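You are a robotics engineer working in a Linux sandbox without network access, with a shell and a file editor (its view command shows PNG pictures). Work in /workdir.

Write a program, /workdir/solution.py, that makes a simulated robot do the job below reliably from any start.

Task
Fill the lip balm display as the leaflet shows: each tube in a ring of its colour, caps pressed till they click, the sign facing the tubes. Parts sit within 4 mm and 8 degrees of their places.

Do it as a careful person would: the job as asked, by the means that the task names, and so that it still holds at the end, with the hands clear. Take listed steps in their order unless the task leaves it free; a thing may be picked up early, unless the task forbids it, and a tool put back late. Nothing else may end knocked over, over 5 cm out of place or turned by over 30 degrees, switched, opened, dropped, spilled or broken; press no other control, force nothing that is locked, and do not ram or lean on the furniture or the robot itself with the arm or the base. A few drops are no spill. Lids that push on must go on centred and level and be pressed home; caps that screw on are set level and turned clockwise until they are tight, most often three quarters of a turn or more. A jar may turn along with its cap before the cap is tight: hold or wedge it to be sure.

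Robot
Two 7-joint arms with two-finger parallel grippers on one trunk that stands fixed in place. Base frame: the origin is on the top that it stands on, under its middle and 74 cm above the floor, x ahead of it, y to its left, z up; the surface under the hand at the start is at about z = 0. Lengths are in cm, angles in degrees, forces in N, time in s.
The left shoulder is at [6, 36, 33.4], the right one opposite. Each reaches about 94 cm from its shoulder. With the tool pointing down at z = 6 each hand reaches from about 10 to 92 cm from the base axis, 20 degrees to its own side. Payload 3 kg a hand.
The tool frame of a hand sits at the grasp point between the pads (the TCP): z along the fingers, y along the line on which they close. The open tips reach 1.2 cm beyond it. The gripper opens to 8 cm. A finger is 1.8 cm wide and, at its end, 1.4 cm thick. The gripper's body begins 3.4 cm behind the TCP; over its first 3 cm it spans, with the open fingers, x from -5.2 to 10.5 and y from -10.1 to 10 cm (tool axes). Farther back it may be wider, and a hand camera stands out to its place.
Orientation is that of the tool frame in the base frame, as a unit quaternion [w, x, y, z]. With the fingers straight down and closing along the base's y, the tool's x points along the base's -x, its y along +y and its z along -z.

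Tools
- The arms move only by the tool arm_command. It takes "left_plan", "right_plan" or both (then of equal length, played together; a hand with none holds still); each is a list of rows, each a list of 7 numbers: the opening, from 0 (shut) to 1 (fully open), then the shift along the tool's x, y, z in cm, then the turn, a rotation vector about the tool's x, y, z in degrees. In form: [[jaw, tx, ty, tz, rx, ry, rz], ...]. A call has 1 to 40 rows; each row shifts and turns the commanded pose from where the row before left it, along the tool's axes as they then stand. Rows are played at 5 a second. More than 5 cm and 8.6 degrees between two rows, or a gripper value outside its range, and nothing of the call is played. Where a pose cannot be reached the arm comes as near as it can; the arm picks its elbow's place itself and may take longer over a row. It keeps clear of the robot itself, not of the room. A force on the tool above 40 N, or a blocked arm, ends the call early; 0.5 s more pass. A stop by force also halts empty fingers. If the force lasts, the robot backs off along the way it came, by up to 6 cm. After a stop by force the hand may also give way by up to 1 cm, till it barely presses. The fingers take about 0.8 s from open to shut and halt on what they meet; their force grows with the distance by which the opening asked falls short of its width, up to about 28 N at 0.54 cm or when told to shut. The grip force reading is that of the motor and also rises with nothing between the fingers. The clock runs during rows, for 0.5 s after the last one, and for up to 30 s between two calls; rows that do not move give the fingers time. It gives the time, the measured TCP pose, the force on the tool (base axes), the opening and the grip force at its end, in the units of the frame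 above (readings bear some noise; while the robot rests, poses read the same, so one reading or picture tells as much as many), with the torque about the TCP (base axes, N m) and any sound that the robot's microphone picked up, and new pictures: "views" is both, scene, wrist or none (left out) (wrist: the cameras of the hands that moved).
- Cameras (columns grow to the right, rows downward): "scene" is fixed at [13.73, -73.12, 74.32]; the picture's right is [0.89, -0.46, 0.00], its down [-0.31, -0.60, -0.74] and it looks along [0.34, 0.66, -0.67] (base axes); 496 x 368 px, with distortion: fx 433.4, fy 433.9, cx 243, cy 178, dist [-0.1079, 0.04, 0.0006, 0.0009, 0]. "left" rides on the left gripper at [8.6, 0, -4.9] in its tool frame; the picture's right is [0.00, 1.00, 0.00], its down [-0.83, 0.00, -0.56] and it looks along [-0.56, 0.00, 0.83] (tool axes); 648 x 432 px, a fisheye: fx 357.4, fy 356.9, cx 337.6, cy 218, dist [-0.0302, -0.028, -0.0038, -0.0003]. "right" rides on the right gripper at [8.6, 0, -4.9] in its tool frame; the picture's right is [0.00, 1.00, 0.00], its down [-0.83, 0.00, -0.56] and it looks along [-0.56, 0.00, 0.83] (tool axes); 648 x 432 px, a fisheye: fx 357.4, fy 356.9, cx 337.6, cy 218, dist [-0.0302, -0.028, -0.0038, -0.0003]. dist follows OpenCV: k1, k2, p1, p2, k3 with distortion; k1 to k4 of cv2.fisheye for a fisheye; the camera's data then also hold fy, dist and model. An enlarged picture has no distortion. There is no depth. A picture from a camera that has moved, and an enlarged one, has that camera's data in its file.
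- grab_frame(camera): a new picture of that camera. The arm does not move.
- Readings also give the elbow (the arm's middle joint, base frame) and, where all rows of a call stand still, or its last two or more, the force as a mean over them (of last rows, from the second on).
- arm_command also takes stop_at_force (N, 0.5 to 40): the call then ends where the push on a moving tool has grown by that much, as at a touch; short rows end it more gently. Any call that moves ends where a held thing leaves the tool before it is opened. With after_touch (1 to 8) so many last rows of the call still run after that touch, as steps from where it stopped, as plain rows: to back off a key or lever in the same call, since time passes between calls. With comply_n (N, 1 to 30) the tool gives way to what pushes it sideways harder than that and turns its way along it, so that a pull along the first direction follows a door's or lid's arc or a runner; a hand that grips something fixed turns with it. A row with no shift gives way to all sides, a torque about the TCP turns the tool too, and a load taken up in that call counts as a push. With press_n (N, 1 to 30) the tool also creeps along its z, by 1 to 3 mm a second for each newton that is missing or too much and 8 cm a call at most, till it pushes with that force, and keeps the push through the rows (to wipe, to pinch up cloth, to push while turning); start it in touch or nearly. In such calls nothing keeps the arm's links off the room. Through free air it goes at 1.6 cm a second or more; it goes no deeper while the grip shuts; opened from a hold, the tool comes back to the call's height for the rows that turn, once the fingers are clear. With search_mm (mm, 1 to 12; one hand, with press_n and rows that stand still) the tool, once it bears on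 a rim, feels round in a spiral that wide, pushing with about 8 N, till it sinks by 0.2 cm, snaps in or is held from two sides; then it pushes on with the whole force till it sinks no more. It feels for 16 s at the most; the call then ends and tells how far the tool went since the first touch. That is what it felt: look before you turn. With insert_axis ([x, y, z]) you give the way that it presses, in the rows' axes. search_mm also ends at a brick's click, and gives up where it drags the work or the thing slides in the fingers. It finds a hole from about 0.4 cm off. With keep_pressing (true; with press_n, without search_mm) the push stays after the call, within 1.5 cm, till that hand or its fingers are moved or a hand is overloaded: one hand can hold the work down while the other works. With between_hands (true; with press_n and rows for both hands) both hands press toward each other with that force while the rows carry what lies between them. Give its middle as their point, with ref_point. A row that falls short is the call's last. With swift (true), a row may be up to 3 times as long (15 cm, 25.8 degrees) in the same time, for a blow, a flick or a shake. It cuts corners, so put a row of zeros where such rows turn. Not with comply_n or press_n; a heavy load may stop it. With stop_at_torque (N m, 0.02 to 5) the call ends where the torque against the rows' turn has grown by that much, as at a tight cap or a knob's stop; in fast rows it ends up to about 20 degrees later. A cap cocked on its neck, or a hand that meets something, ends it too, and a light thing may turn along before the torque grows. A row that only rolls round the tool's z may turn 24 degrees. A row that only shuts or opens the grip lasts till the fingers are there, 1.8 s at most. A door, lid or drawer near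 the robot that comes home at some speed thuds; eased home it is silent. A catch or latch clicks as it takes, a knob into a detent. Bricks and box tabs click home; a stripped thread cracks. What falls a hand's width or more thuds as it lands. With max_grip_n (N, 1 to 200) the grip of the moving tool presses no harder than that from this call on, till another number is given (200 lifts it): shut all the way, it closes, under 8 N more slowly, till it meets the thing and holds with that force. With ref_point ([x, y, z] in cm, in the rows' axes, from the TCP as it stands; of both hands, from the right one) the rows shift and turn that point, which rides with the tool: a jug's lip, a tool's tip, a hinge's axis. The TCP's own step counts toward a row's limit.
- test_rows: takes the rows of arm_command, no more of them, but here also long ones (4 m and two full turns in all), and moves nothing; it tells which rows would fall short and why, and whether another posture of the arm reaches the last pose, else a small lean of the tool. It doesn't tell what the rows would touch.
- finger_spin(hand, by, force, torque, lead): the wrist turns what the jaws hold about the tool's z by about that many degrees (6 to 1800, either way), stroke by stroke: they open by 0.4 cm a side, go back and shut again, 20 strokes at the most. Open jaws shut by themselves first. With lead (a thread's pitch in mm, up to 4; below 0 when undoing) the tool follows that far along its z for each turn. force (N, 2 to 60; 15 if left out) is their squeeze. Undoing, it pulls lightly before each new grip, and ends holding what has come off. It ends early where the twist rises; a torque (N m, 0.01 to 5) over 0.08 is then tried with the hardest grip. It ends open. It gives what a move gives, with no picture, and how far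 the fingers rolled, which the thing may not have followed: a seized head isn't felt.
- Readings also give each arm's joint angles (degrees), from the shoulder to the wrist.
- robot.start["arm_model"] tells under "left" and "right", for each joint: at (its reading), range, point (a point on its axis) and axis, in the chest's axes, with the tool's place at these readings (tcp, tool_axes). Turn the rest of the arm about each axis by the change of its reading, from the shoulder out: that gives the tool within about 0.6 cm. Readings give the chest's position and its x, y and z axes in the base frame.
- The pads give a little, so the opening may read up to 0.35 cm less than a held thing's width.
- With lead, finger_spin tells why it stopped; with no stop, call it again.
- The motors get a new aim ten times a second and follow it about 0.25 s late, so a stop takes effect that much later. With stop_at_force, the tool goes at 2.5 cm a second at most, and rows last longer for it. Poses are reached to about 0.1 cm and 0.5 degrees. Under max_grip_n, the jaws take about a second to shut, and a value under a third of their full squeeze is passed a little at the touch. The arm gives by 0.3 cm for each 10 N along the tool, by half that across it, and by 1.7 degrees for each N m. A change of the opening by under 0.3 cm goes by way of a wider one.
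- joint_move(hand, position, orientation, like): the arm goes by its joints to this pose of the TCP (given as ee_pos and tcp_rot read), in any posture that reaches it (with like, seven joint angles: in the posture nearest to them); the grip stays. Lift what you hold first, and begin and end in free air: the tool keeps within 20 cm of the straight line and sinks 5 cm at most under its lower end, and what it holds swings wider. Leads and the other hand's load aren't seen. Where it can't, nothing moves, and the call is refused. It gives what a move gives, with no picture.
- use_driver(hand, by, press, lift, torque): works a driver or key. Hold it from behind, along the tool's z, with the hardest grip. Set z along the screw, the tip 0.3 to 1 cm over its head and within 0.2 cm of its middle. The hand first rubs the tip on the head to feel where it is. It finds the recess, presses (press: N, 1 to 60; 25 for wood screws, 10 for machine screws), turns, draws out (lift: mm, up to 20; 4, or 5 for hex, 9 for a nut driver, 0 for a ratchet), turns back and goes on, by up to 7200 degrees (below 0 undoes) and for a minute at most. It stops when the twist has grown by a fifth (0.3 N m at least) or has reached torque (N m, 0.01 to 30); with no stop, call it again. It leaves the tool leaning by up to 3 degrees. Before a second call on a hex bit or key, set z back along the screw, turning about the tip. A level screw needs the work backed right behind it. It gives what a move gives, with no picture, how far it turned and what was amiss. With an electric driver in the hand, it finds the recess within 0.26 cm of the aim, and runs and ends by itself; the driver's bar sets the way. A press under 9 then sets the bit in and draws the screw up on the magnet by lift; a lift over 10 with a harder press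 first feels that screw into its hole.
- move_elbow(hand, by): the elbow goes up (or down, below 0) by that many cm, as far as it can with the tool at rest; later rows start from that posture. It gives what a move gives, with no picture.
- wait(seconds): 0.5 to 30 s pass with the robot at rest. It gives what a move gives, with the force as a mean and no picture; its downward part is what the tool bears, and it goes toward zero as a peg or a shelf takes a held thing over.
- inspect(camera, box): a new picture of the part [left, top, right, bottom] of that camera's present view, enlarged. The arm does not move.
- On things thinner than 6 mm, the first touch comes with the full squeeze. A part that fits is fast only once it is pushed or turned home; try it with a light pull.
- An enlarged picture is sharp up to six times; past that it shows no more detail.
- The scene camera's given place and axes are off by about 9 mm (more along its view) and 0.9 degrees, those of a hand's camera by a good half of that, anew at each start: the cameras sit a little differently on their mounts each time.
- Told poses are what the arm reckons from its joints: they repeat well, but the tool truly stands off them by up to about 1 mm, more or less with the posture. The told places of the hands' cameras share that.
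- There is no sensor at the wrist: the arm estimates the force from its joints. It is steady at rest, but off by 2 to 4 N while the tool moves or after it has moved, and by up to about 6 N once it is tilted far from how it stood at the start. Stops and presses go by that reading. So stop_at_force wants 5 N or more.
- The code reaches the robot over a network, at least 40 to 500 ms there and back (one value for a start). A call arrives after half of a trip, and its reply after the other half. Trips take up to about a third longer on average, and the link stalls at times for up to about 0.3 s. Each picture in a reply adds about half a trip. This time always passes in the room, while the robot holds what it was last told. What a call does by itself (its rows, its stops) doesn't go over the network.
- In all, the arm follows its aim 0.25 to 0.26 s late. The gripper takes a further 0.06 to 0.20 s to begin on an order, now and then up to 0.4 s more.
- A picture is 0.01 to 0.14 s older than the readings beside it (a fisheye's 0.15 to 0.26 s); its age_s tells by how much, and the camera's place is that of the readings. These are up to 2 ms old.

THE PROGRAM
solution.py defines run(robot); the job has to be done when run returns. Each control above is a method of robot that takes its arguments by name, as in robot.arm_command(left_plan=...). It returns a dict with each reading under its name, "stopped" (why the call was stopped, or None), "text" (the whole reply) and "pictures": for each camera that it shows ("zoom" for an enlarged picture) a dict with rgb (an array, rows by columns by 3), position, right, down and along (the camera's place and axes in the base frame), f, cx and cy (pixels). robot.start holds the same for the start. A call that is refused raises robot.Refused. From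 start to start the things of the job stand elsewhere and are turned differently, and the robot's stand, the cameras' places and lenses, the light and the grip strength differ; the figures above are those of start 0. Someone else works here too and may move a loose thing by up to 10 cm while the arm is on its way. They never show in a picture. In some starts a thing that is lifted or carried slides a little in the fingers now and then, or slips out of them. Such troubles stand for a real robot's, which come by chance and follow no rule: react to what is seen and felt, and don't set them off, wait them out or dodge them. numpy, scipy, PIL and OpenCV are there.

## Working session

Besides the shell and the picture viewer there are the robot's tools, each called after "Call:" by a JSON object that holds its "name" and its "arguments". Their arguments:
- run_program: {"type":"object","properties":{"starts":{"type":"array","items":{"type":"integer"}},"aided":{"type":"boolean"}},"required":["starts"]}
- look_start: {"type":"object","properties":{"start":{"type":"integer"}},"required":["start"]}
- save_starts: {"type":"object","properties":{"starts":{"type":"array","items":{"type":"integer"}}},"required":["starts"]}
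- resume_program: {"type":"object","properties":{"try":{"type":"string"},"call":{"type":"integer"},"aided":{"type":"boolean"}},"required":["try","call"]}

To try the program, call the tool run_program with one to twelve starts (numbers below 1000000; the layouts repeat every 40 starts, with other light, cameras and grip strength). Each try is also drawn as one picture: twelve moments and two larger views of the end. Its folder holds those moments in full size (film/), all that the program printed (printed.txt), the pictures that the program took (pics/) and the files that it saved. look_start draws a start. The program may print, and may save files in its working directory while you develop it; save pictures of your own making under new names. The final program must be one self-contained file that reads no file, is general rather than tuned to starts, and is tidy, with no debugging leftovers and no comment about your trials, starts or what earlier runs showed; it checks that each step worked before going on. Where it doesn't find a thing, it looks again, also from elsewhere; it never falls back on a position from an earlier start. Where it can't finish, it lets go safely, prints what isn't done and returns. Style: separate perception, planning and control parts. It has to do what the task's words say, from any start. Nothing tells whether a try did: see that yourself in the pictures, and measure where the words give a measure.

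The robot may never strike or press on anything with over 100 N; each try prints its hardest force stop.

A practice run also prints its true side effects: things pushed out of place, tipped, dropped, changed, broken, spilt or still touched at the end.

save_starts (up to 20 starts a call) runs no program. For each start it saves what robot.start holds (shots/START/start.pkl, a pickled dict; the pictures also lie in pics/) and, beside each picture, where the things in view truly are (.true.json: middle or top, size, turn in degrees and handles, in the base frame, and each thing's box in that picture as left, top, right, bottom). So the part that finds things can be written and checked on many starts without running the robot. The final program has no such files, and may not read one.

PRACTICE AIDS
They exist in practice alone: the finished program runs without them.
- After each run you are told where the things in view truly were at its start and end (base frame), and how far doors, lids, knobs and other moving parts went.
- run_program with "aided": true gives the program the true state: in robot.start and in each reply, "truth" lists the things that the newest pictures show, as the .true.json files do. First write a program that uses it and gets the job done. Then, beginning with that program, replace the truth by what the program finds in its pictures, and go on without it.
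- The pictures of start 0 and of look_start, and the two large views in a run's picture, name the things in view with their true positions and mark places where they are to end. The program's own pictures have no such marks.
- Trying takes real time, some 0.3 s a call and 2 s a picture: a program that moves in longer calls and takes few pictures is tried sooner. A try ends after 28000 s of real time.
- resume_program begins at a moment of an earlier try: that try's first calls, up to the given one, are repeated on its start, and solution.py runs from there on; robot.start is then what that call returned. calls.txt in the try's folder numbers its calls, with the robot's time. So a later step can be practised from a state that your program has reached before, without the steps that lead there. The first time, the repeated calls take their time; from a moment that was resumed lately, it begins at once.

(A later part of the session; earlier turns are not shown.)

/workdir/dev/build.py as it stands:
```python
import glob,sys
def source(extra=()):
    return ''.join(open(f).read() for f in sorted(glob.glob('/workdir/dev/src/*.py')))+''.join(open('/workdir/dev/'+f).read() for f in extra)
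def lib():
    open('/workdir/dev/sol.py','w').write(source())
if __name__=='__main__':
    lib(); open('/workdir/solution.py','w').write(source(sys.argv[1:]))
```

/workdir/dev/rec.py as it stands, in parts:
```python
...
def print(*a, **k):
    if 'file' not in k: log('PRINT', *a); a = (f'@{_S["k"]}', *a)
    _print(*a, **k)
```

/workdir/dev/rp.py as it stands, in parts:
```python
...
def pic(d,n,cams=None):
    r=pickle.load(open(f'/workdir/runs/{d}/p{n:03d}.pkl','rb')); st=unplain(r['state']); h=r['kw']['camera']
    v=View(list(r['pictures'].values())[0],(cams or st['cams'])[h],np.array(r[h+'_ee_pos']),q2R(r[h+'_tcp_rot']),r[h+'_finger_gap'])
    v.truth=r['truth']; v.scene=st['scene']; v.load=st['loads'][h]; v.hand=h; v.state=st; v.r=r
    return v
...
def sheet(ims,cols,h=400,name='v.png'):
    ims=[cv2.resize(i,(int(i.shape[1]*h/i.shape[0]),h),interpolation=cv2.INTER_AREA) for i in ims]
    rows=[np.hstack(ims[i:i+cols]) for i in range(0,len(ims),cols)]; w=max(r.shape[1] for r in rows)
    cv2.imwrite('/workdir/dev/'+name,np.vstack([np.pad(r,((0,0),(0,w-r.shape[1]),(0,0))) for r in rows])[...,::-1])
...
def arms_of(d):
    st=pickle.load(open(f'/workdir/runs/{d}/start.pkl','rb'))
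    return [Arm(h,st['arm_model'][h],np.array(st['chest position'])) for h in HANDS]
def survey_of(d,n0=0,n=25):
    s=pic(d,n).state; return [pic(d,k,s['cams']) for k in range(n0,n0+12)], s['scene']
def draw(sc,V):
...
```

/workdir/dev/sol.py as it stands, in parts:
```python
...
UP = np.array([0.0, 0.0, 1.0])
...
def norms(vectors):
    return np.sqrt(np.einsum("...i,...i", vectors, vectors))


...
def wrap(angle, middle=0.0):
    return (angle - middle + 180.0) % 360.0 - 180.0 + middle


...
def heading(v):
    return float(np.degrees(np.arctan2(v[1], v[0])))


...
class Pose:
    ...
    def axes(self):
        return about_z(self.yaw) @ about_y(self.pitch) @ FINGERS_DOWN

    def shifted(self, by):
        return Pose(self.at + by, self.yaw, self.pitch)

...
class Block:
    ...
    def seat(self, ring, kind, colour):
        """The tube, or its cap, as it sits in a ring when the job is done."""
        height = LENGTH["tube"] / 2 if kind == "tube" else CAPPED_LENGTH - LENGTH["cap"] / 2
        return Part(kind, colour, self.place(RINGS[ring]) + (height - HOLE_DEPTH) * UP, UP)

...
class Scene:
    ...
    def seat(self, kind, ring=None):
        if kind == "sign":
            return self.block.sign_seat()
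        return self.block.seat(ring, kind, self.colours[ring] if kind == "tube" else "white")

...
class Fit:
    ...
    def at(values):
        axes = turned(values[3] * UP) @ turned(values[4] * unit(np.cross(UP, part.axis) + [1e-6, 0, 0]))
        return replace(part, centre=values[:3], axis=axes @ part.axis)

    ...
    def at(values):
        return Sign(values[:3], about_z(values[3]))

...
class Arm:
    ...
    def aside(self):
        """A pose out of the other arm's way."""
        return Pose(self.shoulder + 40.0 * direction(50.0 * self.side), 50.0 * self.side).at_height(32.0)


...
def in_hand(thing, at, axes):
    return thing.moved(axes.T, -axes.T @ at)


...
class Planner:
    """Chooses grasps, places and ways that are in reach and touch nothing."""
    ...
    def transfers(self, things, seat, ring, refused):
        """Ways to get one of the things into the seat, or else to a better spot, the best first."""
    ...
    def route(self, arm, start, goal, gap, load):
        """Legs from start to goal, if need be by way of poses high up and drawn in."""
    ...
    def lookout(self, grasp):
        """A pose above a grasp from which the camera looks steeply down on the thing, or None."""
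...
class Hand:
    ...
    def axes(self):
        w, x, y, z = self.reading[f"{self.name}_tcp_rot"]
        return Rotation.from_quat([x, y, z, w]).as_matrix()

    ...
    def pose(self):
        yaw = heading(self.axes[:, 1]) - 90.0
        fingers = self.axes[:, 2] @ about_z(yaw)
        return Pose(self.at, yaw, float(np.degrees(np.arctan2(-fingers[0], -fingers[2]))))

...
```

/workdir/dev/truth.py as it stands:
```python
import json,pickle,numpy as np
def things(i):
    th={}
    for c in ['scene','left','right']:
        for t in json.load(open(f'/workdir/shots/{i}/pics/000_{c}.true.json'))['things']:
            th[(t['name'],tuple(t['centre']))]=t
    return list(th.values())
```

```bash
cd /workdir/dev; sed -n 1,360p src/4_control.py
```

```text
# =============================================================================
# Control
# =============================================================================

class Trouble(Exception):
    """A step did not go as planned."""


class Surprise(Trouble):
    """A trouble after which things may no longer be where they were seen."""


class Stuck(Trouble):
    """An arm did not get where it was sent."""


class Hand:
    """Moves one arm and takes its camera's pictures."""

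    def __init__(self, robot, name):
        self.robot, self.name = robot, name
        self.arm = Arm(name, robot.start["arm_model"][name], np.array(robot.start["chest position"]))
        self.camera = Camera()
        self.reading = robot.start
        self.opening = 8.0
        self.load = None
        self.parked = self.clicked = False
        self.first_view = self.view(robot.start["pictures"][name])

    @property
    def at(self):
        return np.array(self.reading[f"{self.name}_ee_pos"])

    @property
    def axes(self):
        w, x, y, z = self.reading[f"{self.name}_tcp_rot"]
        return Rotation.from_quat([x, y, z, w]).as_matrix()

    @property
    def gap(self):
        return self.reading[f"{self.name}_finger_gap"]

    @property
    def force(self):
        return np.array(self.reading[f"{self.name}_ft_force"])

    @property
    def joints(self):
        return np.array(self.reading[f"{self.name}_joint angles"])

    @property
    def pose(self):
        yaw = heading(self.axes[:, 1]) - 90.0
        fingers = self.axes[:, 2] @ about_z(yaw)
        return Pose(self.at, yaw, float(np.degrees(np.arctan2(-fingers[0], -fingers[2]))))

    @property
    def held(self):
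        """The load in the base frame."""
        return self.load.moved(self.axes, self.at)

    def rows(self, poses, step, turn=8.3):
        """Rows from where the tool is through the poses."""
        rows, at, axes = [], self.at, self.axes
        for pose in poses:
            spin = Rotation.from_matrix(axes.T @ pose.axes).as_rotvec(degrees=True)
            count = int(max(norms(pose.at - at) / step, norms(spin) / turn)) + 1
            for _ in range(count):
                rows.append([self.opening / 8.0, *((pose.at - at) @ axes / count), *(spin / count)])
                axes = axes @ turned(spin / count)
            at = pose.at
        return [[float(value) for value in row] for row in rows]

    def still(self, count):
        return [[self.opening / 8.0, 0.0, 0.0, 0.0, 0.0, 0.0, 0.0]] * count

    def play(self, rows, **options):
        """Play rows. Gives the reason if they were stopped."""
        self.parked = False
        for first in range(0, len(rows), 40):
            self.reading = self.robot.arm_command(**{f"{self.name}_plan": rows[first:first + 40]},
                                                  views="none", **options)
            self.clicked |= "snap" in self.reading["text"]
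            if self.reading["stopped"]:
                break
        if self.load and self.gap < 0.5 * width_across(self.load):
            name, self.load = self.load.name, None
            raise Surprise(f"the {name} slipped from the fingers")
        return self.reading["stopped"]

    def go(self, *poses, step=4.6):
        """Move through free air, and make sure that the tool got there."""
        for way in (poses, poses[-1:]):
            stopped = self.play(self.rows(way, step) + self.still(2))
            if stopped:
                raise Surprise(f"the {self.name} arm was {stopped}")
            miss = norms(self.at - poses[-1].at)
            if miss < 0.5 and np.abs(self.axes - poses[-1].axes).max() < 0.05:
                return
            if miss > 3.0:
                break
        raise Stuck(f"the {self.name} arm fell short")

    def lower(self, pose, force, step=0.2):
        """Go gently to a pose, or till something pushes back. Tells whether it did."""
        return bool(self.play(self.rows([pose], step) + self.still(1), stop_at_force=force))

    def nudge(self, rise, step=0.2):
        """Raise the commanded pose straight up, whatever the tool bears."""
        count = int(abs(rise) / step) + 1
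        shift = [float(value) for value in self.axes[2] * rise / count]
        return bool(self.play([[self.opening / 8.0, *shift, 0.0, 0.0, 0.0]] * count + self.still(1)))

    def set_opening(self, opening):
        self.opening = float(np.clip(opening, 0.0, 8.0))
        self.play(self.still(2))

    def let_go(self):
        self.load = None
        self.set_opening(self.gap + RELEASE_SLACK + 0.1)

    def press(self):
        """Push straight down, a little harder each time, till something clicks. Then ease off."""
        level, rest, pressed = self.at[2], self.force[2], 0.0
        for depth in (0.9, 0.25, 0.25, 0.25):
            if self.clicked or self.force[2] - rest > 26.0:
                break
            if self.nudge(-depth):
                return
            pressed += depth
        self.nudge(pressed - (level - self.at[2]), 0.4)

    def reaches(self, poses):
        rows = self.rows(poses, 60.0, 100.0)[:40]
        while norms(np.array(rows)[:, 1:4]).sum() > 390.0 or norms(np.array(rows)[:, 4:]).sum() > 700.0:
            rows.pop()
        return "every row is in reach" in self.robot.test_rows(**{f"{self.name}_plan": rows})["text"]

    def swing(self, pose):
        """Go by the joints to a pose high up, in the arm's plain posture with the elbow up."""
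        joints, (x, y, z, w) = self.arm.posture(pose), Rotation.from_matrix(pose.axes).as_quat().tolist()
        if joints is not None:
            with suppress(self.robot.Refused):
                self.reading = self.robot.joint_move(hand=self.name, position=pose.at.tolist(),
                                                     orientation=[w, x, y, z], like=joints.tolist())

    def view(self, picture):
        return View(picture, self.camera, self.at, self.axes, self.gap)

    def look(self, target=None, radius=None):
        """The whole picture, or an enlarged one of radius round target."""
        if target is None:
            return self.view(self.robot.grab_frame(camera=self.name)["pictures"][self.name])
        first = self.first_view
        local = (target - self.at) @ self.axes
        middle = first.project(first.tool_at + first.tool_axes @ local)
        half = int(np.clip(first.focal[0] * radius / norms(local - LENS), 54, 214))
        column, row = np.clip(middle, half, np.array(first.size[::-1]) - half).astype(int)
        box = [int(v) for v in (column - half, row - half, column + half, row + half)]
        return self.view(self.robot.inspect(camera=self.name, box=box)["pictures"]["zoom"])


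class Mover:
    """Takes the hands about the table, one at a time, and has them look."""
    SURVEY = [(53.0, 14.0, -90.0), (38.0, 14.0, 0.0), (24.0, 14.0, 0.0),
              (24.0, 42.0, 0.0), (38.0, 42.0, 0.0), (53.0, 42.0, -90.0)]

    def __init__(self, hands, planner):
        self.hands, self.planner = hands, planner
        self.survey_shifts = cycle((0.0, -7.0, 6.0))

    def travel(self, hand, goal):
        legs = self.planner.route(hand.arm, hand.pose, goal, max(hand.opening, hand.gap), hand.load)
        if legs is None:
            raise Trouble("there is no free way")
        for leg in legs:
            if len(leg) > 1 or norms(leg[0].at - hand.at) > 0.3 or np.abs(leg[0].axes - hand.axes).max() > 0.03:
                hand.go(*leg, step=1.5 if leg[-1].at[2] < hand.at[2] and len(leg) < 3 else 4.6)

    def can_visit(self, hand, *visits):
        """Whether the arm gets from where it is through each visit: a list of poses that begins in the open."""
        poses = [hand.pose]
        for visit in visits:
            legs = self.planner.route(hand.arm, poses[-1], visit[0], 3.0, hand.load)
            if legs is None:
                return False
            poses += [pose for leg in legs for pose in leg[(len(leg) - 1) % 4::4]] + visit[1:]
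        return hand.reaches(poses[1:])

    def draw_in(self, hand):
        if hand.at[2] < 24.0:
            self.travel(hand, hand.arm.drawn_in(hand.pose))
        else:
            hand.go(hand.arm.drawn_in(hand.pose))

    def fly(self, hand, goal):
        """Go to a pose high over the table, where nothing stands."""
        if hand.at[2] < 29.0 or hand.at[0] > 55.0:
            self.draw_in(hand)
        hand.go(*hand.arm.sweep(hand.pose, goal))

    def park(self, hand):
        if not hand.parked:
            self.fly(hand, hand.arm.aside())
            hand.parked = True

    def back_off(self, hand, stuck):
        """Get a hand clear of the things after a trouble, and a stuck arm into its plain posture."""
        with suppress(Trouble):
            if hand.at[2] < 16.0:
                hand.nudge(4.0, 1.0)
            if stuck:
                hand.nudge(max(26.0 - hand.at[2], 0.0), 2.0)
                if hand.at[2] > 20.0:
                    hand.swing(hand.arm.drawn_in(hand.pose))

    def take_turn(self, hand):
        """Clear the table for this hand."""
        for other in self.hands:
            if other is not hand:
                self.park(other)
        if abs(hand.joints[2]) > 40.0 and not hand.load:
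            self.draw_in(hand)
            hand.swing(hand.pose)

    def by_readiness(self):
        return sorted(self.hands, key=lambda hand: hand.parked)

    def survey(self):
        """Views of the whole table, each time from other places."""
        views, shift = [], next(self.survey_shifts)
        for hand in self.by_readiness():
            self.take_turn(hand)
            side, hand.opening = hand.arm.side, 8.0
            for x, y, yaw in self.SURVEY[::-1 if hand.parked else 1]:
                pose = Pose(np.array([x, (y + shift) * side, 38.0]), yaw * side, 30.0)
                self.fly(hand, pose.shifted(-pose.axes @ LENS))
                views.append(hand.look())
        return views

    def views_round(self, target, distances, count, radius=None, hand=None, **ways):
        """Views of a place from several sides, enlarged to radius if that is given.

        They are taken by the given hand, else by whichever hand gets there.
        """
        views = []
        for hand in [hand] if hand else self.by_readiness():
            for pose in self.planner.viewpoints(hand.arm, target, distances, count + 4, **ways):
                if len(views) < count:
                    self.take_turn(hand)
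                    if self.can_visit(hand, [pose]):
                        self.travel(hand, pose)
                        views.append(hand.look(target, radius) if radius else hand.look())
            if len(views) > 1:
                break
        return views


class Watcher:
    """Keeps the scene true to what the cameras show."""

    def __init__(self, mover, scene):
        self.mover, self.scene = mover, scene

    def get_to_know(self):
        """Find the block, learn both cameras on it, and then find all else."""
        scene, hands = self.scene, self.mover.hands
        for hand in hands:
            hand.camera.mount = np.zeros(6)
        views = self.mover.survey()
        own = {hand: [view for view in views if view.camera is hand.camera] for hand in hands}
        for hand in hands:
            hand.camera.table_tint = table_tint(own[hand])
        scene.block = find_block(views, scene)
        if scene.block is None:
            raise Trouble("the display is not in sight")
        self.find_fixtures(views)
        for hand in self.mover.by_readiness():
            close = self.mover.views_round(scene.block.place([0.0, -1.0, 3.8]), (21.0, 26.0), 4, 10.0, hand)
            scene.block, support = calibrate(hand.camera, close, own[hand], scene.block)
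            if support < 0.75:
                raise Trouble("the pictures of the display do not agree")
        scene.colours = ring_colours(views, scene.block)
        self.find_fixtures(views)
        self.find_loose(views)
        if scene.sign is None:
            raise Trouble("the sign is not in sight")

    def find_fixtures(self, views):
        scene = self.scene
        scene.leaflet = None
        if not scene.sign_fitted:
            scene.sign = find_sign(views, scene)
            scene.holder = scene.sign.holder() if scene.sign else scene.holder
        scene.leaflet = find_leaflet(views, scene)
        scene.trays = find_trays(views, scene)

    def find_loose(self, views):
        self.scene.loose = self.scene.likeliest(find_parts(views, self.scene))
        self.scene.clutter = find_clutter(views, self.scene)

    def find_block_again(self, views):
        scene = self.scene
        block, support = measure_block(views, scene.block, scene.fitted(), rough=True)
        if support < 0.5:
            block = find_block(views, scene)
            if block is None:
                raise Trouble("the display is not in sight")
            block, _ = measure_block(views, block, replace(scene, block=block).fitted(), rough=True)
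        scene.block = block
        if scene.sign_fitted:
            scene.sign = block.sign_seat()

    def look_everywhere(self):
        views = self.mover.survey()
        self.find_block_again(views)
        self.take_stock()
        self.find_fixtures(views)
        self.find_loose(views)

    def look_round(self, place):
        """Find the loose parts near a place anew. Those that the views cannot show are kept."""
        scene = self.scene
        views = self.mover.views_round(place * [1, 1, 0] + UP, (28.0, 33.0), 3)
        if len(views) < 2:
            return self.look_everywhere()
        found = find_parts(views, scene, place, 13.0)
        kept = [part for part in scene.loose if all(new.shape.distance(part.centre) > 0.5 for new in found)
                and (norms((part.centre - place)[:2]) > 12.0
                     or sum(view.sees(part.centre[None], scene.large())[0] for view in views) < 2)]
        scene.loose = scene.likeliest(kept + found)

    def take_stock(self):
        """See which rings hold tubes and caps, how far these are on, and whether the sign stands in its slot."""
        scene = self.scene
        views = self.mover.views_round(scene.block.place([0.0, -1.0, 6.5]), (27.0, 31.0), 3, 11.0)
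        self.find_block_again(views)
        for ring in range(len(RINGS)):
            blockers = scene.large() + scene.fitted(ring)
            seeing = [view for view in views if view.sees(scene.seat("cap", ring).centre[None], blockers)[0]]
            if seeing:
                tube, cap = (height_in_seat(seeing, scene.seat(kind, ring), blockers) for kind in ("tube", "cap"))
                scene.note_seen(ring, tube is not None or cap is not None, cap)
        if scene.sign_fitted or scene.sign is None:
            seat = scene.seat("sign")
            scene.sign_fitted = lean_in_slot(views, seat, scene.block.shapes() + scene.fitted()) is not None
            scene.sign = seat if scene.sign_fitted else None

    def lose(self, part):
        self.scene.loose.remove(part)
        self.look_round(part.centre)
        raise Trouble(f"the {part.name} is no longer as it was seen")

    def check_ends(self, cap):
        """Look at a cap's ends from close by, to tell the closed one from the open one."""
        yaws = heading(cap.axis) + np.add.outer([0.0, 180.0], [0.0, 25.0, -25.0, 45.0, -45.0]).ravel()
        ways = {} if abs(cap.axis[2]) > 0.9 else dict(yaws=yaws, pitches=(-15.0, 0.0))
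        votes = []
```

```bash
cd /workdir/dev; sed -n 360,720p src/4_control.py
```

```text
        votes = []
        for view in self.mover.views_round(cap.centre, (16.0, 20.0), 2 if ways else 3, 3.0, **ways):
            seen, support = measure_part([view], cap, self.scene.solids(but=cap), PART_DOUBT, rough=True)
            if support > 0.3:
                votes.append(closed_end(view, seen))
        if not votes:
            self.lose(cap)
        cap.axis, cap.ends_known = cap.axis * (1.0 if sum(votes) > 0 else -1.0), True

    def sight_part(self, hand, grasp):
        """Measure a part on the way down to it, or first from the side if it is hidden from above."""
        scene, mover, planner, known = self.scene, self.mover, self.mover.planner, grasp.thing
        lookout, blockers = planner.lookout(grasp), scene.solids(but=known)
        if lookout:
            mover.travel(hand, lookout)
            views = [hand.look()]
        else:
            views = mover.views_round(known.centre, (18.0, 24.0), 2, 9.0, hand)
        part, support = measure_part(views, known, blockers, PART_DOUBT, rough=True)
        if views and support < 0.35:
            self.lose(known)
        strangers = [new for new in find_parts(views, scene, known.centre, 11.0)
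                     if new.score > 0.6 and all(old.shape.distance(new.centre) > 1.0 for old in scene.loose)]
        if strangers and planner.rooms([grasp.pose], grasp.gap, [new.shape for new in strangers])[0] < TIGHT:
            self.look_round(known.centre)
            raise Trouble(f"something has been put beside the {known.name}")
        mover.travel(hand, grasp.following(part).shifted(grasp.entry))
        if planner.shows(hand.pose, known):
            close = hand.look(part.centre, LENGTH[part.kind] / 2 + 1.5)
            part, support = measure_part([close], part, blockers, PART_DOUBT, rough=not views)
            if support < 0.45:
                self.lose(known)
            if known.kind == "cap" and not known.ends_known and closed_end(close, part) < 0.0:
                self.check_ends(known)
                raise Trouble("the cap's top was in doubt")
        return part

    def sight_sign(self, hand, grasp):
        pose, views = self.mover.planner.lookout(grasp), []
        for spot in (pose.shifted(-6.0 * grasp.thing.axes[:, 1]), pose):
            self.mover.travel(hand, spot)
            views.append(hand.look())
        sign, support = measure_sign(views, grasp.thing, [])
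        if support < 0.45:
            raise Surprise("the sign is no longer where it was")
        hand.go(grasp.following(sign).shifted(grasp.entry), step=1.5)
        return sign

    @staticmethod
    def check_load(hand, view=None):
        load, support = measure_load(view or hand.look(hand.held.centre, 4.2), hand.load)
        if support > 0.45:
            hand.load = load

    def sight_block(self, hand):
        """Measure the load and the block from over the seat."""
        scene, view = self.scene, hand.look()
        if hand.load.kind != "sign":
            self.check_load(hand)
        block, support = measure_block([view], scene.block, [hand.held.shape] + scene.fitted(), rough=True)
        if support < 0.5:
            self.find_block_again(self.mover.views_round(scene.block.origin + UP, (32.0, 37.0), 3, hand=hand))
            raise Trouble("the display is no longer where it was")
        scene.block = block

    def sight_seat(self, hand, ring):
        """Measure the load and its seat in one close picture. Gives the seat."""
        scene, kind = self.scene, hand.load.kind
        seat = scene.seat(kind, ring)
        mouth = seat.foot + ENTRY[kind] * UP
        view = hand.look() if kind == "sign" else hand.look((mouth + hand.held.centre) / 2, 4.2)
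        self.check_load(hand, view)
        blockers = [hand.held.shape] + scene.fitted(ring)
        if kind == "cap":
            tube, support = measure_part([view], scene.seat("tube", ring), blockers + scene.block.shapes(), TUBE_DOUBT)
            centre = tube.centre + (seat.centre[2] - tube.centre[2]) * tube.axis
            return replace(seat, centre=centre) if support > 0.45 else seat
        block, support = measure_block([view], scene.block, blockers, fine=True)
        if support > 0.45:
            scene.block = block
        return scene.seat(kind, ring)

    def confirm(self, hand, seat, ring):
        """Make sure that what the hand has let go of is in its seat. Gives how it sits: its height or its lean."""
        scene, sign = self.scene, seat.kind == "sign"
        measure, blockers = lean_in_slot if sign else height_in_seat, scene.block.shapes() + scene.fitted(ring)
        result = measure([hand.look() if sign else hand.look(seat.centre, 4.5)], seat, blockers)
        if result is None:
            result = measure(self.mover.views_round(seat.centre + UP, (24.0, 29.0), 2, 8.0), seat, blockers)
        if result is None:
            raise Surprise(f"the {seat.name} is not in its place")
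        return result


class Job:
    """Does the steps of the leaflet in order, and checks each of them."""
    STEPS = [(kind, ring) for row in ROWS for kind in ("tube", "cap") for ring in row] + [("sign", None)]
    ATTEMPTS = 10

    def __init__(self, robot):
        self.hands = [Hand(robot, name) for name in HANDS]
        arms = [hand.arm for hand in self.hands]
        self.scene = Scene(robot_shapes(arms))
        self.planner = Planner(arms, self.scene)
        self.mover = Mover(self.hands, self.planner)
        self.watcher = Watcher(self.mover, self.scene)
        self.surprised = False
        self.sign_home = None
        self.attempts = dict.fromkeys(self.STEPS, 0)
        self.tried = {step: [] for step in self.STEPS}

    # --- Handling ---

    def pick(self, hand, grasp):
        scene, sign = self.scene, grasp.thing.kind == "sign"
        hand.opening = grasp.gap
        thing = self.watcher.sight_sign(hand, grasp) if sign else self.watcher.sight_part(hand, grasp)
        pose = grasp.following(thing)
        hand.go(pose.shifted(grasp.entry - 0.3 * unit(grasp.entry)))
        if hand.lower(pose, 8.0, 0.4):
            raise Trouble(f"the fingers met something beside the {thing.name}")
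        hand.set_opening(0.0)
        load = squared(thing, hand.pose)
        if not -0.3 < hand.gap - width_across(load) < 0.25 or hand.gap < 0.2:
            hand.set_opening(grasp.gap)
            raise Trouble(f"the fingers missed the {thing.name}")
        hand.load = load
        if sign:
            scene.sign, self.sign_home = None, hand.pose
        else:
            scene.loose.remove(grasp.thing)
        hand.go(hand.pose.shifted(grasp.entry * [1, 1, 0] + 3.5 * UP), step=1.0)

    def put_down(self, hand):
        """Set a tube or cap on a free spot, or the sign back where it stood."""
        sign = hand.load.kind == "sign"
        if not sign:
            self.watcher.check_load(hand)
        goal = self.sign_home if sign else self.planner.set_down(hand.arm, hand.load, hand.held)
        if goal is None:
            raise Trouble(f"there is no place for the {hand.load.name}")
        self.mover.travel(hand, goal.shifted((5.0 if sign else 3.0) * UP))
        hand.lower(goal.shifted(-0.1 * UP), 6.0, 0.3)
        thing = hand.held
        hand.let_go()
        hand.go(hand.pose.shifted(HOVER * UP), step=1.5)
        if sign:
            self.scene.sign = thing
        else:
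            self.watcher.look_round(thing.centre)

    def seating(self, hand, load, ring):
        """The best pose in reach that has the load in its seat, or None."""
        seatings = self.planner.seatings(hand.arm, load, self.scene.seat(load.kind, ring), ring, 5)
        return next((pose for _, pose in seatings if self.mover.can_visit(hand, [pose.shifted(HOVER * UP), pose])), None)

    def square_sign(self, hand, yaw):
        """Rest the sign's edge on the block beside the slot: that levels it, and tells how low it hangs."""
        block = self.scene.block
        rest = Sign(block.place(SLOT - [0.0, 1.3, 0.0]) + SIGN_HALF[2] * UP, about_z(block.yaw))
        pose = holding_pose(hand.load, rest.centre, yaw)
        hand.go(pose.at_height(max(hand.at[2], pose.at[2] + 2.5)))
        if not hand.lower(pose.shifted(-2.0 * UP), 9.0, 0.4):
            raise Surprise("the sign did not meet the display")
        hand.load = in_hand(rest, hand.at, hand.axes)
        hand.nudge(1.0, 0.5)

    def insert(self, hand, ring, yaw, short):
        """Aim and lower the load to so far short of its seat, at most thrice. Gives the seat, or None."""
        kind = hand.load.kind
        seat = self.scene.seat(kind, ring)
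        for offset in (0.0, 0.2, -0.2):
            if kind == "sign":
                yaw = seat.yaw + 180.0 * (hand.load.axes[0, 0] > 0)
                self.square_sign(hand, yaw)
            hand.go(holding_pose(hand.load, seat.centre + (ENTRY[kind] + 1.4) * UP, yaw), step=1.2)
            seat = self.watcher.sight_seat(hand, ring)
            goal = holding_pose(hand.load, seat.centre + offset * direction(yaw), yaw)
            for rise in (0.8, 0.35):
                hand.go(goal.shifted((ENTRY[kind] + rise) * UP), step=0.7)
            depth = {"tube": short if short > 0.5 else -0.2, "cap": 0.25, "sign": -0.3}[kind]
            hand.lower(goal.shifted(depth * UP), 9.0)
            if hand.at[2] - goal.at[2] < max(depth, 0.0) + (0.55 if depth < 0.5 else 0.35):
                return seat
            hand.nudge(ENTRY[kind], 0.5)
        return None

    def fit(self, hand, ring):
        """Put the load in its seat and let go. Tells whether that could be done."""
        scene, kind = self.scene, hand.load.kind
        for _ in range(3):
            pose = self.seating(hand, hand.load, ring)
            if pose is None:
                return False
            self.mover.travel(hand, pose.shifted(HOVER * UP))
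            planned, aim = hand.load, scene.seat(kind, ring).centre
            self.watcher.sight_block(hand)
            if norms(hand.load.foot - planned.foot) < 0.5 and angle_between(hand.load.axis, planned.axis) < 6.0:
                break
        hand.clicked = False
        seat = self.insert(hand, ring, pose.yaw, (pose.at + pose.axes @ planned.centre - aim)[2])
        if seat is None:
            if kind == "sign":
                raise Trouble("the sign does not go into its slot")
            return False
        if kind == "cap":
            hand.press()
        hand.let_go()
        scene.note_fitted(kind, ring, hand.clicked)
        if kind == "sign":
            self.leave_sign(hand, seat)
        else:
            hand.go(hand.pose.shifted(5.0 * UP), step=1.5)
            self.watcher.confirm(hand, seat, ring)
        return True

    def leave_sign(self, hand, seat):
        """Draw back from the sign. If it has come to lean in its slot, set it upright between the fingers."""
        hold, above = hand.pose, hand.pose.shifted(5.0 * UP)
        for tries_left in (2, 1, 0):
            hand.set_opening(3.6)
            hand.go(above, step=1.0)
            if self.watcher.confirm(hand, seat, None) < 3.0 or not tries_left:
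                return
            self.mover.take_turn(hand)
            self.mover.travel(hand, above)
            if hand.lower(hold, 8.0, 0.4):
                raise Trouble("the fingers met the sign")
            hand.set_opening(0.0)
            hand.let_go()

    def press_cap(self, ring):
        """Press a cap that sits loosely on its tube with the shut fingertips."""
        under_tips = Part("cap", "white", (FINGER_REACH + LENGTH["cap"] / 2) * UP, -UP)
        for hand in self.mover.by_readiness():
            self.mover.take_turn(hand)
            pose = self.seating(hand, under_tips, ring)
            if pose:
                hand.opening, hand.clicked = 0.0, False
                self.mover.travel(hand, pose.shifted(3.0 * UP))
                hand.lower(pose.shifted(-0.3 * UP), 7.0)
                hand.press()
                hand.nudge(4.0, 1.0)
                if not hand.clicked:
                    raise Surprise("the cap did not click")
                return self.scene.unpressed.discard(ring)
        raise Trouble("the cap cannot be pressed")

    # --- The order of the job ---

    def choose(self, seat, ring, tried):
        """The best transfer not yet tried that the robot finds in reach, and its hand."""
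        def refused(transfer):
            grasp = transfer.grasp
            return any(grasp.arm is old.arm and norms(grasp.pose.at - old.pose.at) < 1.0
                       and np.abs(grasp.pose.axes - old.pose.axes).max() < 0.1 for old in tried)

        for _ in range(8):
            transfers = self.planner.transfers(self.scene.like(seat), seat, ring, refused)
            if not transfers:
                break
            for transfer in transfers[:4]:
                grasp = transfer.grasp
                if seat.kind == "cap" and abs(grasp.thing.axis[2]) < 0.9 and not grasp.thing.ends_known:
                    self.watcher.check_ends(grasp.thing)
                    break
                tried.append(grasp)
                hand = next(hand for hand in self.hands if hand.arm is grasp.arm)
                self.mover.take_turn(hand)
                if hand.gap > grasp.gap + 1.0:
                    hand.set_opening(grasp.gap)
                visit = [self.planner.lookout(grasp) or grasp.above, grasp.above, grasp.pose, grasp.above]
                if self.mover.can_visit(hand, visit, [transfer.goal.shifted(4.0 * UP), transfer.goal]):
                    return hand, transfer
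        tried.clear()
        raise Surprise(f"no {seat.name} is in sight and in reach")

    def attempt(self, kind, ring):
        """One go at a step."""
        seat = self.scene.seat(kind, ring)
        hand = next((hand for hand in self.hands if hand.load), None)
        if hand is None:
            if kind == "cap" and ring in self.scene.unpressed:
                return self.press_cap(ring)
            hand, transfer = self.choose(seat, ring, self.tried[kind, ring])
            self.pick(hand, transfer.grasp)
            if not transfer.seats:
                return self.put_down(hand)
        if hand.load.name != seat.name or not self.fit(hand, ring):
            self.put_down(hand)

    def trying(self, action, *arguments):
        """Do something, and tell whether it worked. After a trouble the hand draws back."""
        try:
            action(*arguments)
            return True
        except (Trouble, self.hands[0].robot.Refused) as trouble:
            print(trouble)
            self.surprised |= isinstance(trouble, Surprise)
            for hand in self.hands:
                if not hand.parked:
                    self.mover.back_off(hand, isinstance(trouble, Stuck))
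            return False

    def next_step(self):
        """The first step that is still to do and has not been given up, or None."""
        return next(((kind, ring) for kind, ring in self.STEPS
                     if not self.scene.is_done(kind, ring) and self.attempts[kind, ring] < self.ATTEMPTS
                     and (kind != "cap" or ring in self.scene.tubes)), None)

    def work(self):
        """Do step after step. After a surprise, look the table over as soon as the hands are empty."""
        while True:
            if self.surprised and not any(hand.load for hand in self.hands):
                self.trying(self.watcher.look_everywhere)
                self.surprised = False
            step = self.next_step()
            if step is None:
                return
            self.attempts[step] += 1
            self.trying(self.attempt, *step)

    def empty(self, hand):
        """Put the load away; failing that, let go of it where it first touches."""
        if not any(self.trying(self.put_down, hand) or not hand.load for _ in range(2)):
            hand.lower(hand.pose.at_height(1.0), 6.0, 0.5)
            hand.let_go()
            hand.nudge(HOVER, 1.0)

    def finish(self):
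        """Look the display over, and end with both hands empty and high above the table."""
        _, right = self.hands
        for hand in self.hands:
            if hand.load:
                self.empty(hand)
        self.watcher.take_stock()
        self.mover.take_turn(right)
        self.mover.fly(right, Pose(np.array([45.0, -15.0, 36.0]), 0.0))

    def do(self):
        """Do the job. Gives the steps that are not done."""
        if any(self.trying(self.watcher.get_to_know) for _ in range(3)):
            for _ in range(3):
                self.work()
                if self.trying(self.finish) and self.next_step() is None:
                    break
                self.surprised = True
        return [step for step in self.STEPS if not self.scene.is_done(*step)]


def run(robot):
    undone = Job(robot).do()
    for kind, ring in undone:
        print("Not done: " + ("the sign" if kind == "sign" else f"the {kind} for ring {ring + 1}"))
    if not undone:
        print("The display is filled.")
```

```bash
cd /workdir/dev; cat t6.py; cat t5.py; cat tplan.py | head -80; cat rp.py | head -90
```

```text
from rp import *
for d,n in (('015_start133',98),('015_start130',103)):
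    arms=arms_of(d); sc=pic(d,n).scene; pl=Planner(arms,sc)
    print([(t.centre,t.half,round(heading(t.axes[:,0]))) for t in sc.trays])
    for p in sc.loose:
        t0=time.time(); tr=pl.transfers([p],sc.seat('cap',6),6,lambda t:False)
        print(d,p.name,p.centre,f'{time.time()-t0:.0f}s',len(tr))
        for t in tr[:5]:
            g=t.grasp; lo=pl.lookout(g); b=in_hand(p,g.pose.at,g.pose.axes).centre
            a=min(arms,key=lambda a:norms(a.shoulder-p.centre)); o=g.pose.at-a.shoulder
            print('   ',g.arm.name,f'r{np.hypot(*o[:2]):.1f} off{wrap(2*(g.pose.yaw-heading(o)))/2:.0f} p{g.pose.pitch} z{g.pose.at[2]:.1f} gap{g.gap:.1f} c{t.cost:.1f}',b,g.entry,t.seats,lo is not None, pl.route(g.arm,g.arm.aside(),lo or g.above,3.,None) is not None, pl.route(g.arm,g.above,t.goal.shifted(4*UP),3.,None) is not None)
from tplan import *
for i in map(int,sys.argv[1:]):
  sc=scene(i); pl=Planner(arms,sc)
  for p in list(sc.loose):
    r=min(np.hypot(*(p.centre-a.shoulder)[:2]) for a in arms)
    if r>15.1: continue
    ring=6 if p.kind=='cap' else sc.colours.index(p.colour)
    t0=time.time(); tr=pl.transfers([p],sc.seat(p.kind,ring),ring,lambda t:False)
    print(i,p.name,p.centre,f'r{r:.1f} {time.time()-t0:.0f}s',len(tr))
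    for t in tr[:3]:
        g=t.grasp; lo=pl.lookout(g); b=in_hand(p,g.pose.at,g.pose.axes).centre
        a=min(arms,key=lambda a:norms(a.shoulder-p.centre)); o=g.pose.at-a.shoulder
        print('   ',g.arm.name,f'r{np.hypot(*o[:2]):.1f} off{wrap(2*(g.pose.yaw-heading(o)))/2:.0f} p{g.pose.pitch} z{g.pose.at[2]:.1f} gap{g.gap:.1f} c{t.cost:.1f}',b,g.entry,t.seats,lo is not None, pl.route(g.arm,g.arm.aside(),lo or g.above,3.,None) is not None, pl.route(g.arm,g.above,t.goal.shifted(4*UP),3.,None) is not None)
import build; build.lib()
from sol import *
import pickle,time,sys
from truth import things
np.set_printoptions(precision=1, suppress=True, linewidth=200)
st=pickle.load(open('/workdir/shots/0/start.pkl','rb'))
arms=[Arm(h,st['arm_model'][h],np.array(st['chest position'])) for h in HANDS]
def scene(i):
    sc=Scene(robot_shapes(arms))
    for t in things(i):
        c=np.array(t['centre'],float); n=t['name']
        if n=='display block': sc.block=Block(c*[1,1,0],t['yaw'])
        elif 'sign' in n: sc.sign=Sign(c,about_z(t.get('yaw',-90))); sc.holder=sc.sign.holder()
        elif 'leaflet' in n: pass
        elif 'cap' in n: sc.loose.append(Part('cap','white',c,UP if t.get('tilt',0)<20 else direction({2:0,4:45,5:0,25:0}.get(i,0))))
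        else: sc.loose.append(Part('tube',n.split()[0],c,UP))
    sc.colours='orange purple purple orange green orange green'.split()
    if sc.sign:
        ax=about_y(LEAFLET_LEAN); half=np.array([7,21.5,15.]); foot=np.array([54.35 if max(p.centre[0] for p in sc.loose if p.centre[1]<sc.sign.centre[1]-31)>47 or sc.sign.centre[0]>41 else 49.35,sc.sign.centre[1]-52,0])
        sc.leaflet=Box(foot+ax@(half*[1,0,1]),ax,half)
        sc.trays=[Box((sc.sign.centre-7*sc.sign.axes[:,1])*[1,1,0],sc.sign.axes,np.array([10.,10.9,.5]))]
    return sc
LOG=[];NP={}
def do(i):
    sc=scene(i); pl=Planner(arms,sc); out=[]; t0=time.time()
    for row in ROWS:
        for kind in ('tube','cap'):
            for ring in row:
                seat=sc.block.seat(ring,kind,'')
                for n in range(3):
                    c=[p for p in sc.loose if p.kind==kind and (kind=='cap' or p.colour==sc.colours[ring])]
                    if not c: out.append('?'); break
                    tr=pl.transfers(c,seat,ring,lambda t:False)
                    if not tr: out.append(f'FAIL{kind}{ring}{[p.centre for p in c]}'); sc.loose.remove(c[0]); break
                    g=tr[0].grasp; pose=tr[0].goal; sc.loose.remove(g.thing); LOG.append((i,g.arm.name,g.pose.at,g.pose.yaw,g.pose.pitch,g.gap))
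                    tight='T' if g.gap<2.3 else ''
                    if tr[0].seats: out.append(f'{g.arm.name[0]}{tr[0].cost:.0f}{tight}'); NP[g.pose.pitch]=NP.get(g.pose.pitch,0)+1; break
                    q=g.load.moved(pose.axes,pose.at)
                    if q.axis[2]>.9: q=replace(q,axis=UP)
                    sc.loose.append(q); out.append(f'[{kind[0]}{ring}{tight} {g.arm.name[0]}{g.thing.centre[:2]}p{g.pose.pitch:.0f}>{pose.pitch:.0f} c{g.cost:.1f}]')
                (sc.tubes if kind=='tube' else sc.caps).add(ring)
    if sc.sign:
        tr=pl.transfers([sc.sign],sc.block.sign_seat(),None,lambda t:False)
        out.append(f'S{tr[0].grasp.arm.name[0]}{tr[0].grasp.pose.pitch:.0f}c{tr[0].cost:.1f}' if tr else 'SIGNFAIL')
    out=[o for o in out if len(o)>2 or o[-1] in '56789']; print(i,' '.join(out),f'{time.time()-t0:.0f}s',flush=True)
if __name__=='__main__':
    for i in sys.argv[1:]: do(int(i))
    print(NP)
import build; build.lib()
import sol
from sol import *
import pickle,time,sys,glob,re
np.set_printoptions(precision=2, suppress=True, linewidth=200)
def q2R(q): return Rotation.from_quat([*q[1:],q[0]]).as_matrix()
def unplain(o):
    if isinstance(o,tuple) and o and isinstance(o[0],str) and o[0]=='@':
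        import dataclasses
        c=getattr(sol,o[1]); names={f.name for f in dataclasses.fields(c)}
        return c(**{k:unplain(v) for k,v in o[2].items() if k in names})
    if isinstance(o,dict): return {k:unplain(v) for k,v in o.items()}
    if isinstance(o,list): return [unplain(v) for v in o]
    return o
def pic(d,n,cams=None):
    r=pickle.load(open(f'/workdir/runs/{d}/p{n:03d}.pkl','rb')); st=unplain(r['state']); h=r['kw']['camera']
    v=View(list(r['pictures'].values())[0],(cams or st['cams'])[h],np.array(r[h+'_ee_pos']),q2R(r[h+'_tcp_rot']),r[h+'_finger_gap'])
    v.truth=r['truth']; v.scene=st['scene']; v.load=st['loads'][h]; v.hand=h; v.state=st; v.r=r
    return v
def overlay(v,pts,col=(255,0,0),im=None,r=1):
    im=v.picture['rgb'].copy() if im is None else im
    for p in v.project(pts): cv2.circle(im,tuple((p*16).astype(int).tolist()),int(16*r),col,-1,cv2.LINE_AA,4)
    return im
def bright(im,top=235):
    return np.clip(im.astype(np.float32)*top/np.percentile(im,99.5),0,255).astype(np.uint8)
def sheet(ims,cols,h=400,name='v.png'):
    ims=[cv2.resize(i,(int(i.shape[1]*h/i.shape[0]),h),interpolation=cv2.INTER_AREA) for i in ims]
    rows=[np.hstack(ims[i:i+cols]) for i in range(0,len(ims),cols)]; w=max(r.shape[1] for r in rows)
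    cv2.imwrite('/workdir/dev/'+name,np.vstack([np.pad(r,((0,0),(0,w-r.shape[1]),(0,0))) for r in rows])[...,::-1])
def true_part(v,near,kind):
    c=[t for t in v.truth if 'balm' in t['name'] and 'sign' not in t['name'] and ('cap' in t['name'])==(kind=='cap')]
    return min(c,key=lambda t:norms(np.array(t['centre'])-near))
def arms_of(d):
    st=pickle.load(open(f'/workdir/runs/{d}/start.pkl','rb'))
    return [Arm(h,st['arm_model'][h],np.array(st['chest position'])) for h in HANDS]
def survey_of(d,n0=0,n=25):
    s=pic(d,n).state; return [pic(d,k,s['cams']) for k in range(n0,n0+12)], s['scene']
def draw(sc,V):
    P=Grid.plane(0.); im=np.zeros(Grid.SHAPE+(3,)); n=np.zeros(Grid.SHAPE)
    for v in V:
        m=v.sample(v.open_to([]),P)*np.exp(-np.linalg.norm(P-v.eye,axis=-1)/2+20); im+=v.sample(v.picture['rgb'].astype(np.float32),P)*m[...,None]; n+=m
    im=bright(im/(n[...,None]+1e-30))
    for k,g in enumerate(sc.clutter.gaps): im[(g<0)&(ndimage.maximum_filter(g,3)>0)]=[(0,0,255),(0,255,255),(0,255,0),(255,255,0),(255,0,0)][k]
    for s in sc.solids():
        d=s.distance(P+.6*UP); im[(d<0)&(d>-.3)]=(255,0,255)
    return np.ascontiguousarray(im[::-1,::-1])
```

```bash
cd /workdir/dev; ls ../runs/018_start177 | tail -8; tail -25 ../runs/018_start177/printed.txt | cut -c1-200; ls ../runs/018_start177/p*.pkl | wc -l; tail -30 ../runs/018_start177/log.txt | cut -c1-220
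```

```text
p185.pkl
p186.pkl
p187.pkl
p188.pkl
pics
printed.txt
solution.py
start.pkl
@445 the right arm fell short
@452 the left arm was stopped in row 15 (left hand): the arm was blocked (arm near the robot's body); the commanded pose is now the measured one
@505 no white cap is in sight and in reach
@550 no white cap is in sight and in reach
@599 no white cap is in sight and in reach
@653 no white cap is in sight and in reach
@705 no white cap is in sight and in reach
@720 line 1727, in go
    stopped = self.play(self.rows(way, step) + self.still(2))
  File "solution.py", line 1714, in play
    self.reading = self.robot.arm_command(**{f"{self.name}_plan": rows[first:first + 40]},
                   ~~~~~~~~~~~~~~~~~~~~~~^^^^^^^^^^^^^^^^^^^^^^^^^^^^^^^^^^^^^^^^^^^^^^^^^
                                          views="none", **options)
                                          ^^^^^^^^^^^^^^^^^^^^^^^^
  File "solution.py", line 2360, in call
    assert _S['k'] < _S.get('limit', 720), 'dev limit'
           ^^^^^^^^^^^^^^^^^^^^^^^^^^^^^^
AssertionError: dev limit

@720 t 2304.0 pics 189 calls 720
189
    self.fly(hand, pose.shifted(-pose.axes @ LENS))
    ~~~~~~~~^^^^^^^^^^^^^^^^^^^^^^^^^^^^^^^^^^^^^^^
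  File "solution.py", line 1833, in fly
    hand.go(*hand.arm.sweep(hand.pose, goal))
    ~~~~~~~^^^^^^^^^^^^^^^^^^^^^^^^^^^^^^^^^^
  File "solution.py", line 1727, in go
    stopped = self.play(self.rows(way, step) + self.still(2))
  File "solution.py", line 1714, in play
    self.reading = self.robot.arm_command(**{f"{self.name}_plan": rows[first:first + 40]},
                   ~~~~~~~~~~~~~~~~~~~~~~^^^^^^^^^^^^^^^^^^^^^^^^^^^^^^^^^^^^^^^^^^^^^^^^^
                                          views="none", **options)
                                          ^^^^^^^^^^^^^^^^^^^^^^^^
  File "solution.py", line 2360, in call
    assert _S['k'] < _S.get('limit', 720), 'dev limit'
           ^^^^^^^^^^^^^^^^^^^^^^^^^^^^^^
AssertionError: dev limit

PRINT line 1727, in go
    stopped = self.play(self.rows(way, step) + self.still(2))
  File "solution.py", line 1714, in play
    self.reading = self.robot.arm_command(**{f"{self.name}_plan": rows[first:first + 40]},
                   ~~~~~~~~~~~~~~~~~~~~~~^^^^^^^^^^^^^^^^^^^^^^^^^^^^^^^^^^^^^^^^^^^^^^^^^
                                          views="none", **options)
                                          ^^^^^^^^^^^^^^^^^^^^^^^^
  File "solution.py", line 2360, in call
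    assert _S['k'] < _S.get('limit', 720), 'dev limit'
           ^^^^^^^^^^^^^^^^^^^^^^^^^^^^^^
AssertionError: dev limit

PRINT t 2304.0 pics 189 calls 720
```

```bash
cd /workdir/dev; cat > t6.py <<'EOF'
from rp import *
for arg in sys.argv[1:]:
    d,n=arg.split(':'); n=int(n)
    arms=arms_of(d); sc=pic(d,n).scene; pl=Planner(arms,sc)
    print([(t.centre,t.half,round(heading(t.axes[:,0]))) for t in sc.trays], sc.sign and sc.sign.centre)
    for p in sc.loose:
        t0=time.time(); tr=pl.transfers([p],sc.seat('cap',6),6,lambda t:False)
        print(d,p.name,p.centre,p.axis,f'{time.time()-t0:.0f}s',len(tr))
        for t in tr[:4]:
            g=t.grasp; lo=pl.lookout(g); b=in_hand(p,g.pose.at,g.pose.axes).centre
            a=min(arms,key=lambda a:norms(a.shoulder-p.centre)); o=g.pose.at-a.shoulder
            print('   ',g.arm.name,f'r{np.hypot(*o[:2]):.1f} off{wrap(2*(g.pose.yaw-heading(o)))/2:.0f} p{g.pose.pitch} z{g.pose.at[2]:.1f} gap{g.gap:.1f} c{t.cost:.1f}',b,g.entry,t.seats,lo is not None, pl.route(g.arm,g.arm.aside(),lo or g.above,3.,None) is not None, pl.route(g.arm,g.above,t.goal.shifted(4*UP),3.,None) is not None)
EOF
export OMP_NUM_THREADS=1; python t6.py 018_start177:150 018_start170:150 018_start173:150; python - <<'EOF'
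from rp import *
ims=[]
for d in ('018_start177','018_start170','018_start173'):
    V,sc=survey_of(d); sc=pic(d,150).scene
    im=draw(sc,V); ims.append(im[100:,20:260])
sheet(ims,3,420)
EOF
```

```text
[(array([ 29.21, -37.66,   0.  ]), array([10.11, 11.1 ,  0.5 ]), 74), (array([31.5, 23.5,  0. ]), array([11. , 10. ,  0.5]), 0)] [38.46 23.54  6.67]
018_start177 white cap [16.89 32.57  1.05] [0. 0. 1.] 13s 0
[(array([ 30.71, -19.35,   0.  ]), array([10.16, 11.18,  0.5 ]), 87), (array([31.5 , 38.38,  0.  ]), array([10.12, 11.  ,  0.5 ]), 90)] [38.48 38.56  6.45]
018_start170 white cap [17.82 36.18  1.05] [0. 0. 1.] 4s 2
    left r12.4 off-29 p58.0 z2.8 gap3.2 c13.9 [-1.13  0.    1.42] [ 3.03 -1.75  1.54] False False True True
    right r12.4 off-29 p58.0 z2.8 gap3.2 c14.4 [-1.13  0.    1.42] [ 3.03 -1.75  1.54] False False True True
[(array([ 31.62, -24.37,   0.  ]), array([10.12, 11.12,  0.5 ]), 90), (array([31.6 , 34.73,  0.  ]), array([11.04, 10.09,  0.5 ]), 4)] [38.53 35.35  6.59]
018_start173 white cap [15.85 31.25  1.05] [0. 0. 1.] 4s 2
    left r11.5 off5 p58.0 z2.8 gap3.2 c14.0 [-1.13 -0.    1.42] [ 1.88 -0.68  1.54] False False True True
    right r11.5 off5 p58.0 z2.8 gap3.2 c14.3 [-1.13 -0.    1.42] [ 1.88 -0.68  1.54] False False True TrueTraceback (most recent call last):
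  File "<stdin>", line 5, in <module>
  File "/workdir/dev/rp.py", line 43, in draw
    for k,g in enumerate(sc.clutter.gaps): im[(g<0)&(ndimage.maximum_filter(g,3)>0)]=[(0,0,255),(0,255,255),(0,255,0),(255,255,0),(255,0,0)][k]
                         ^^^^^^^^^^^^^^^
AttributeError: 'NoneType' object has no attribute 'gaps'
```

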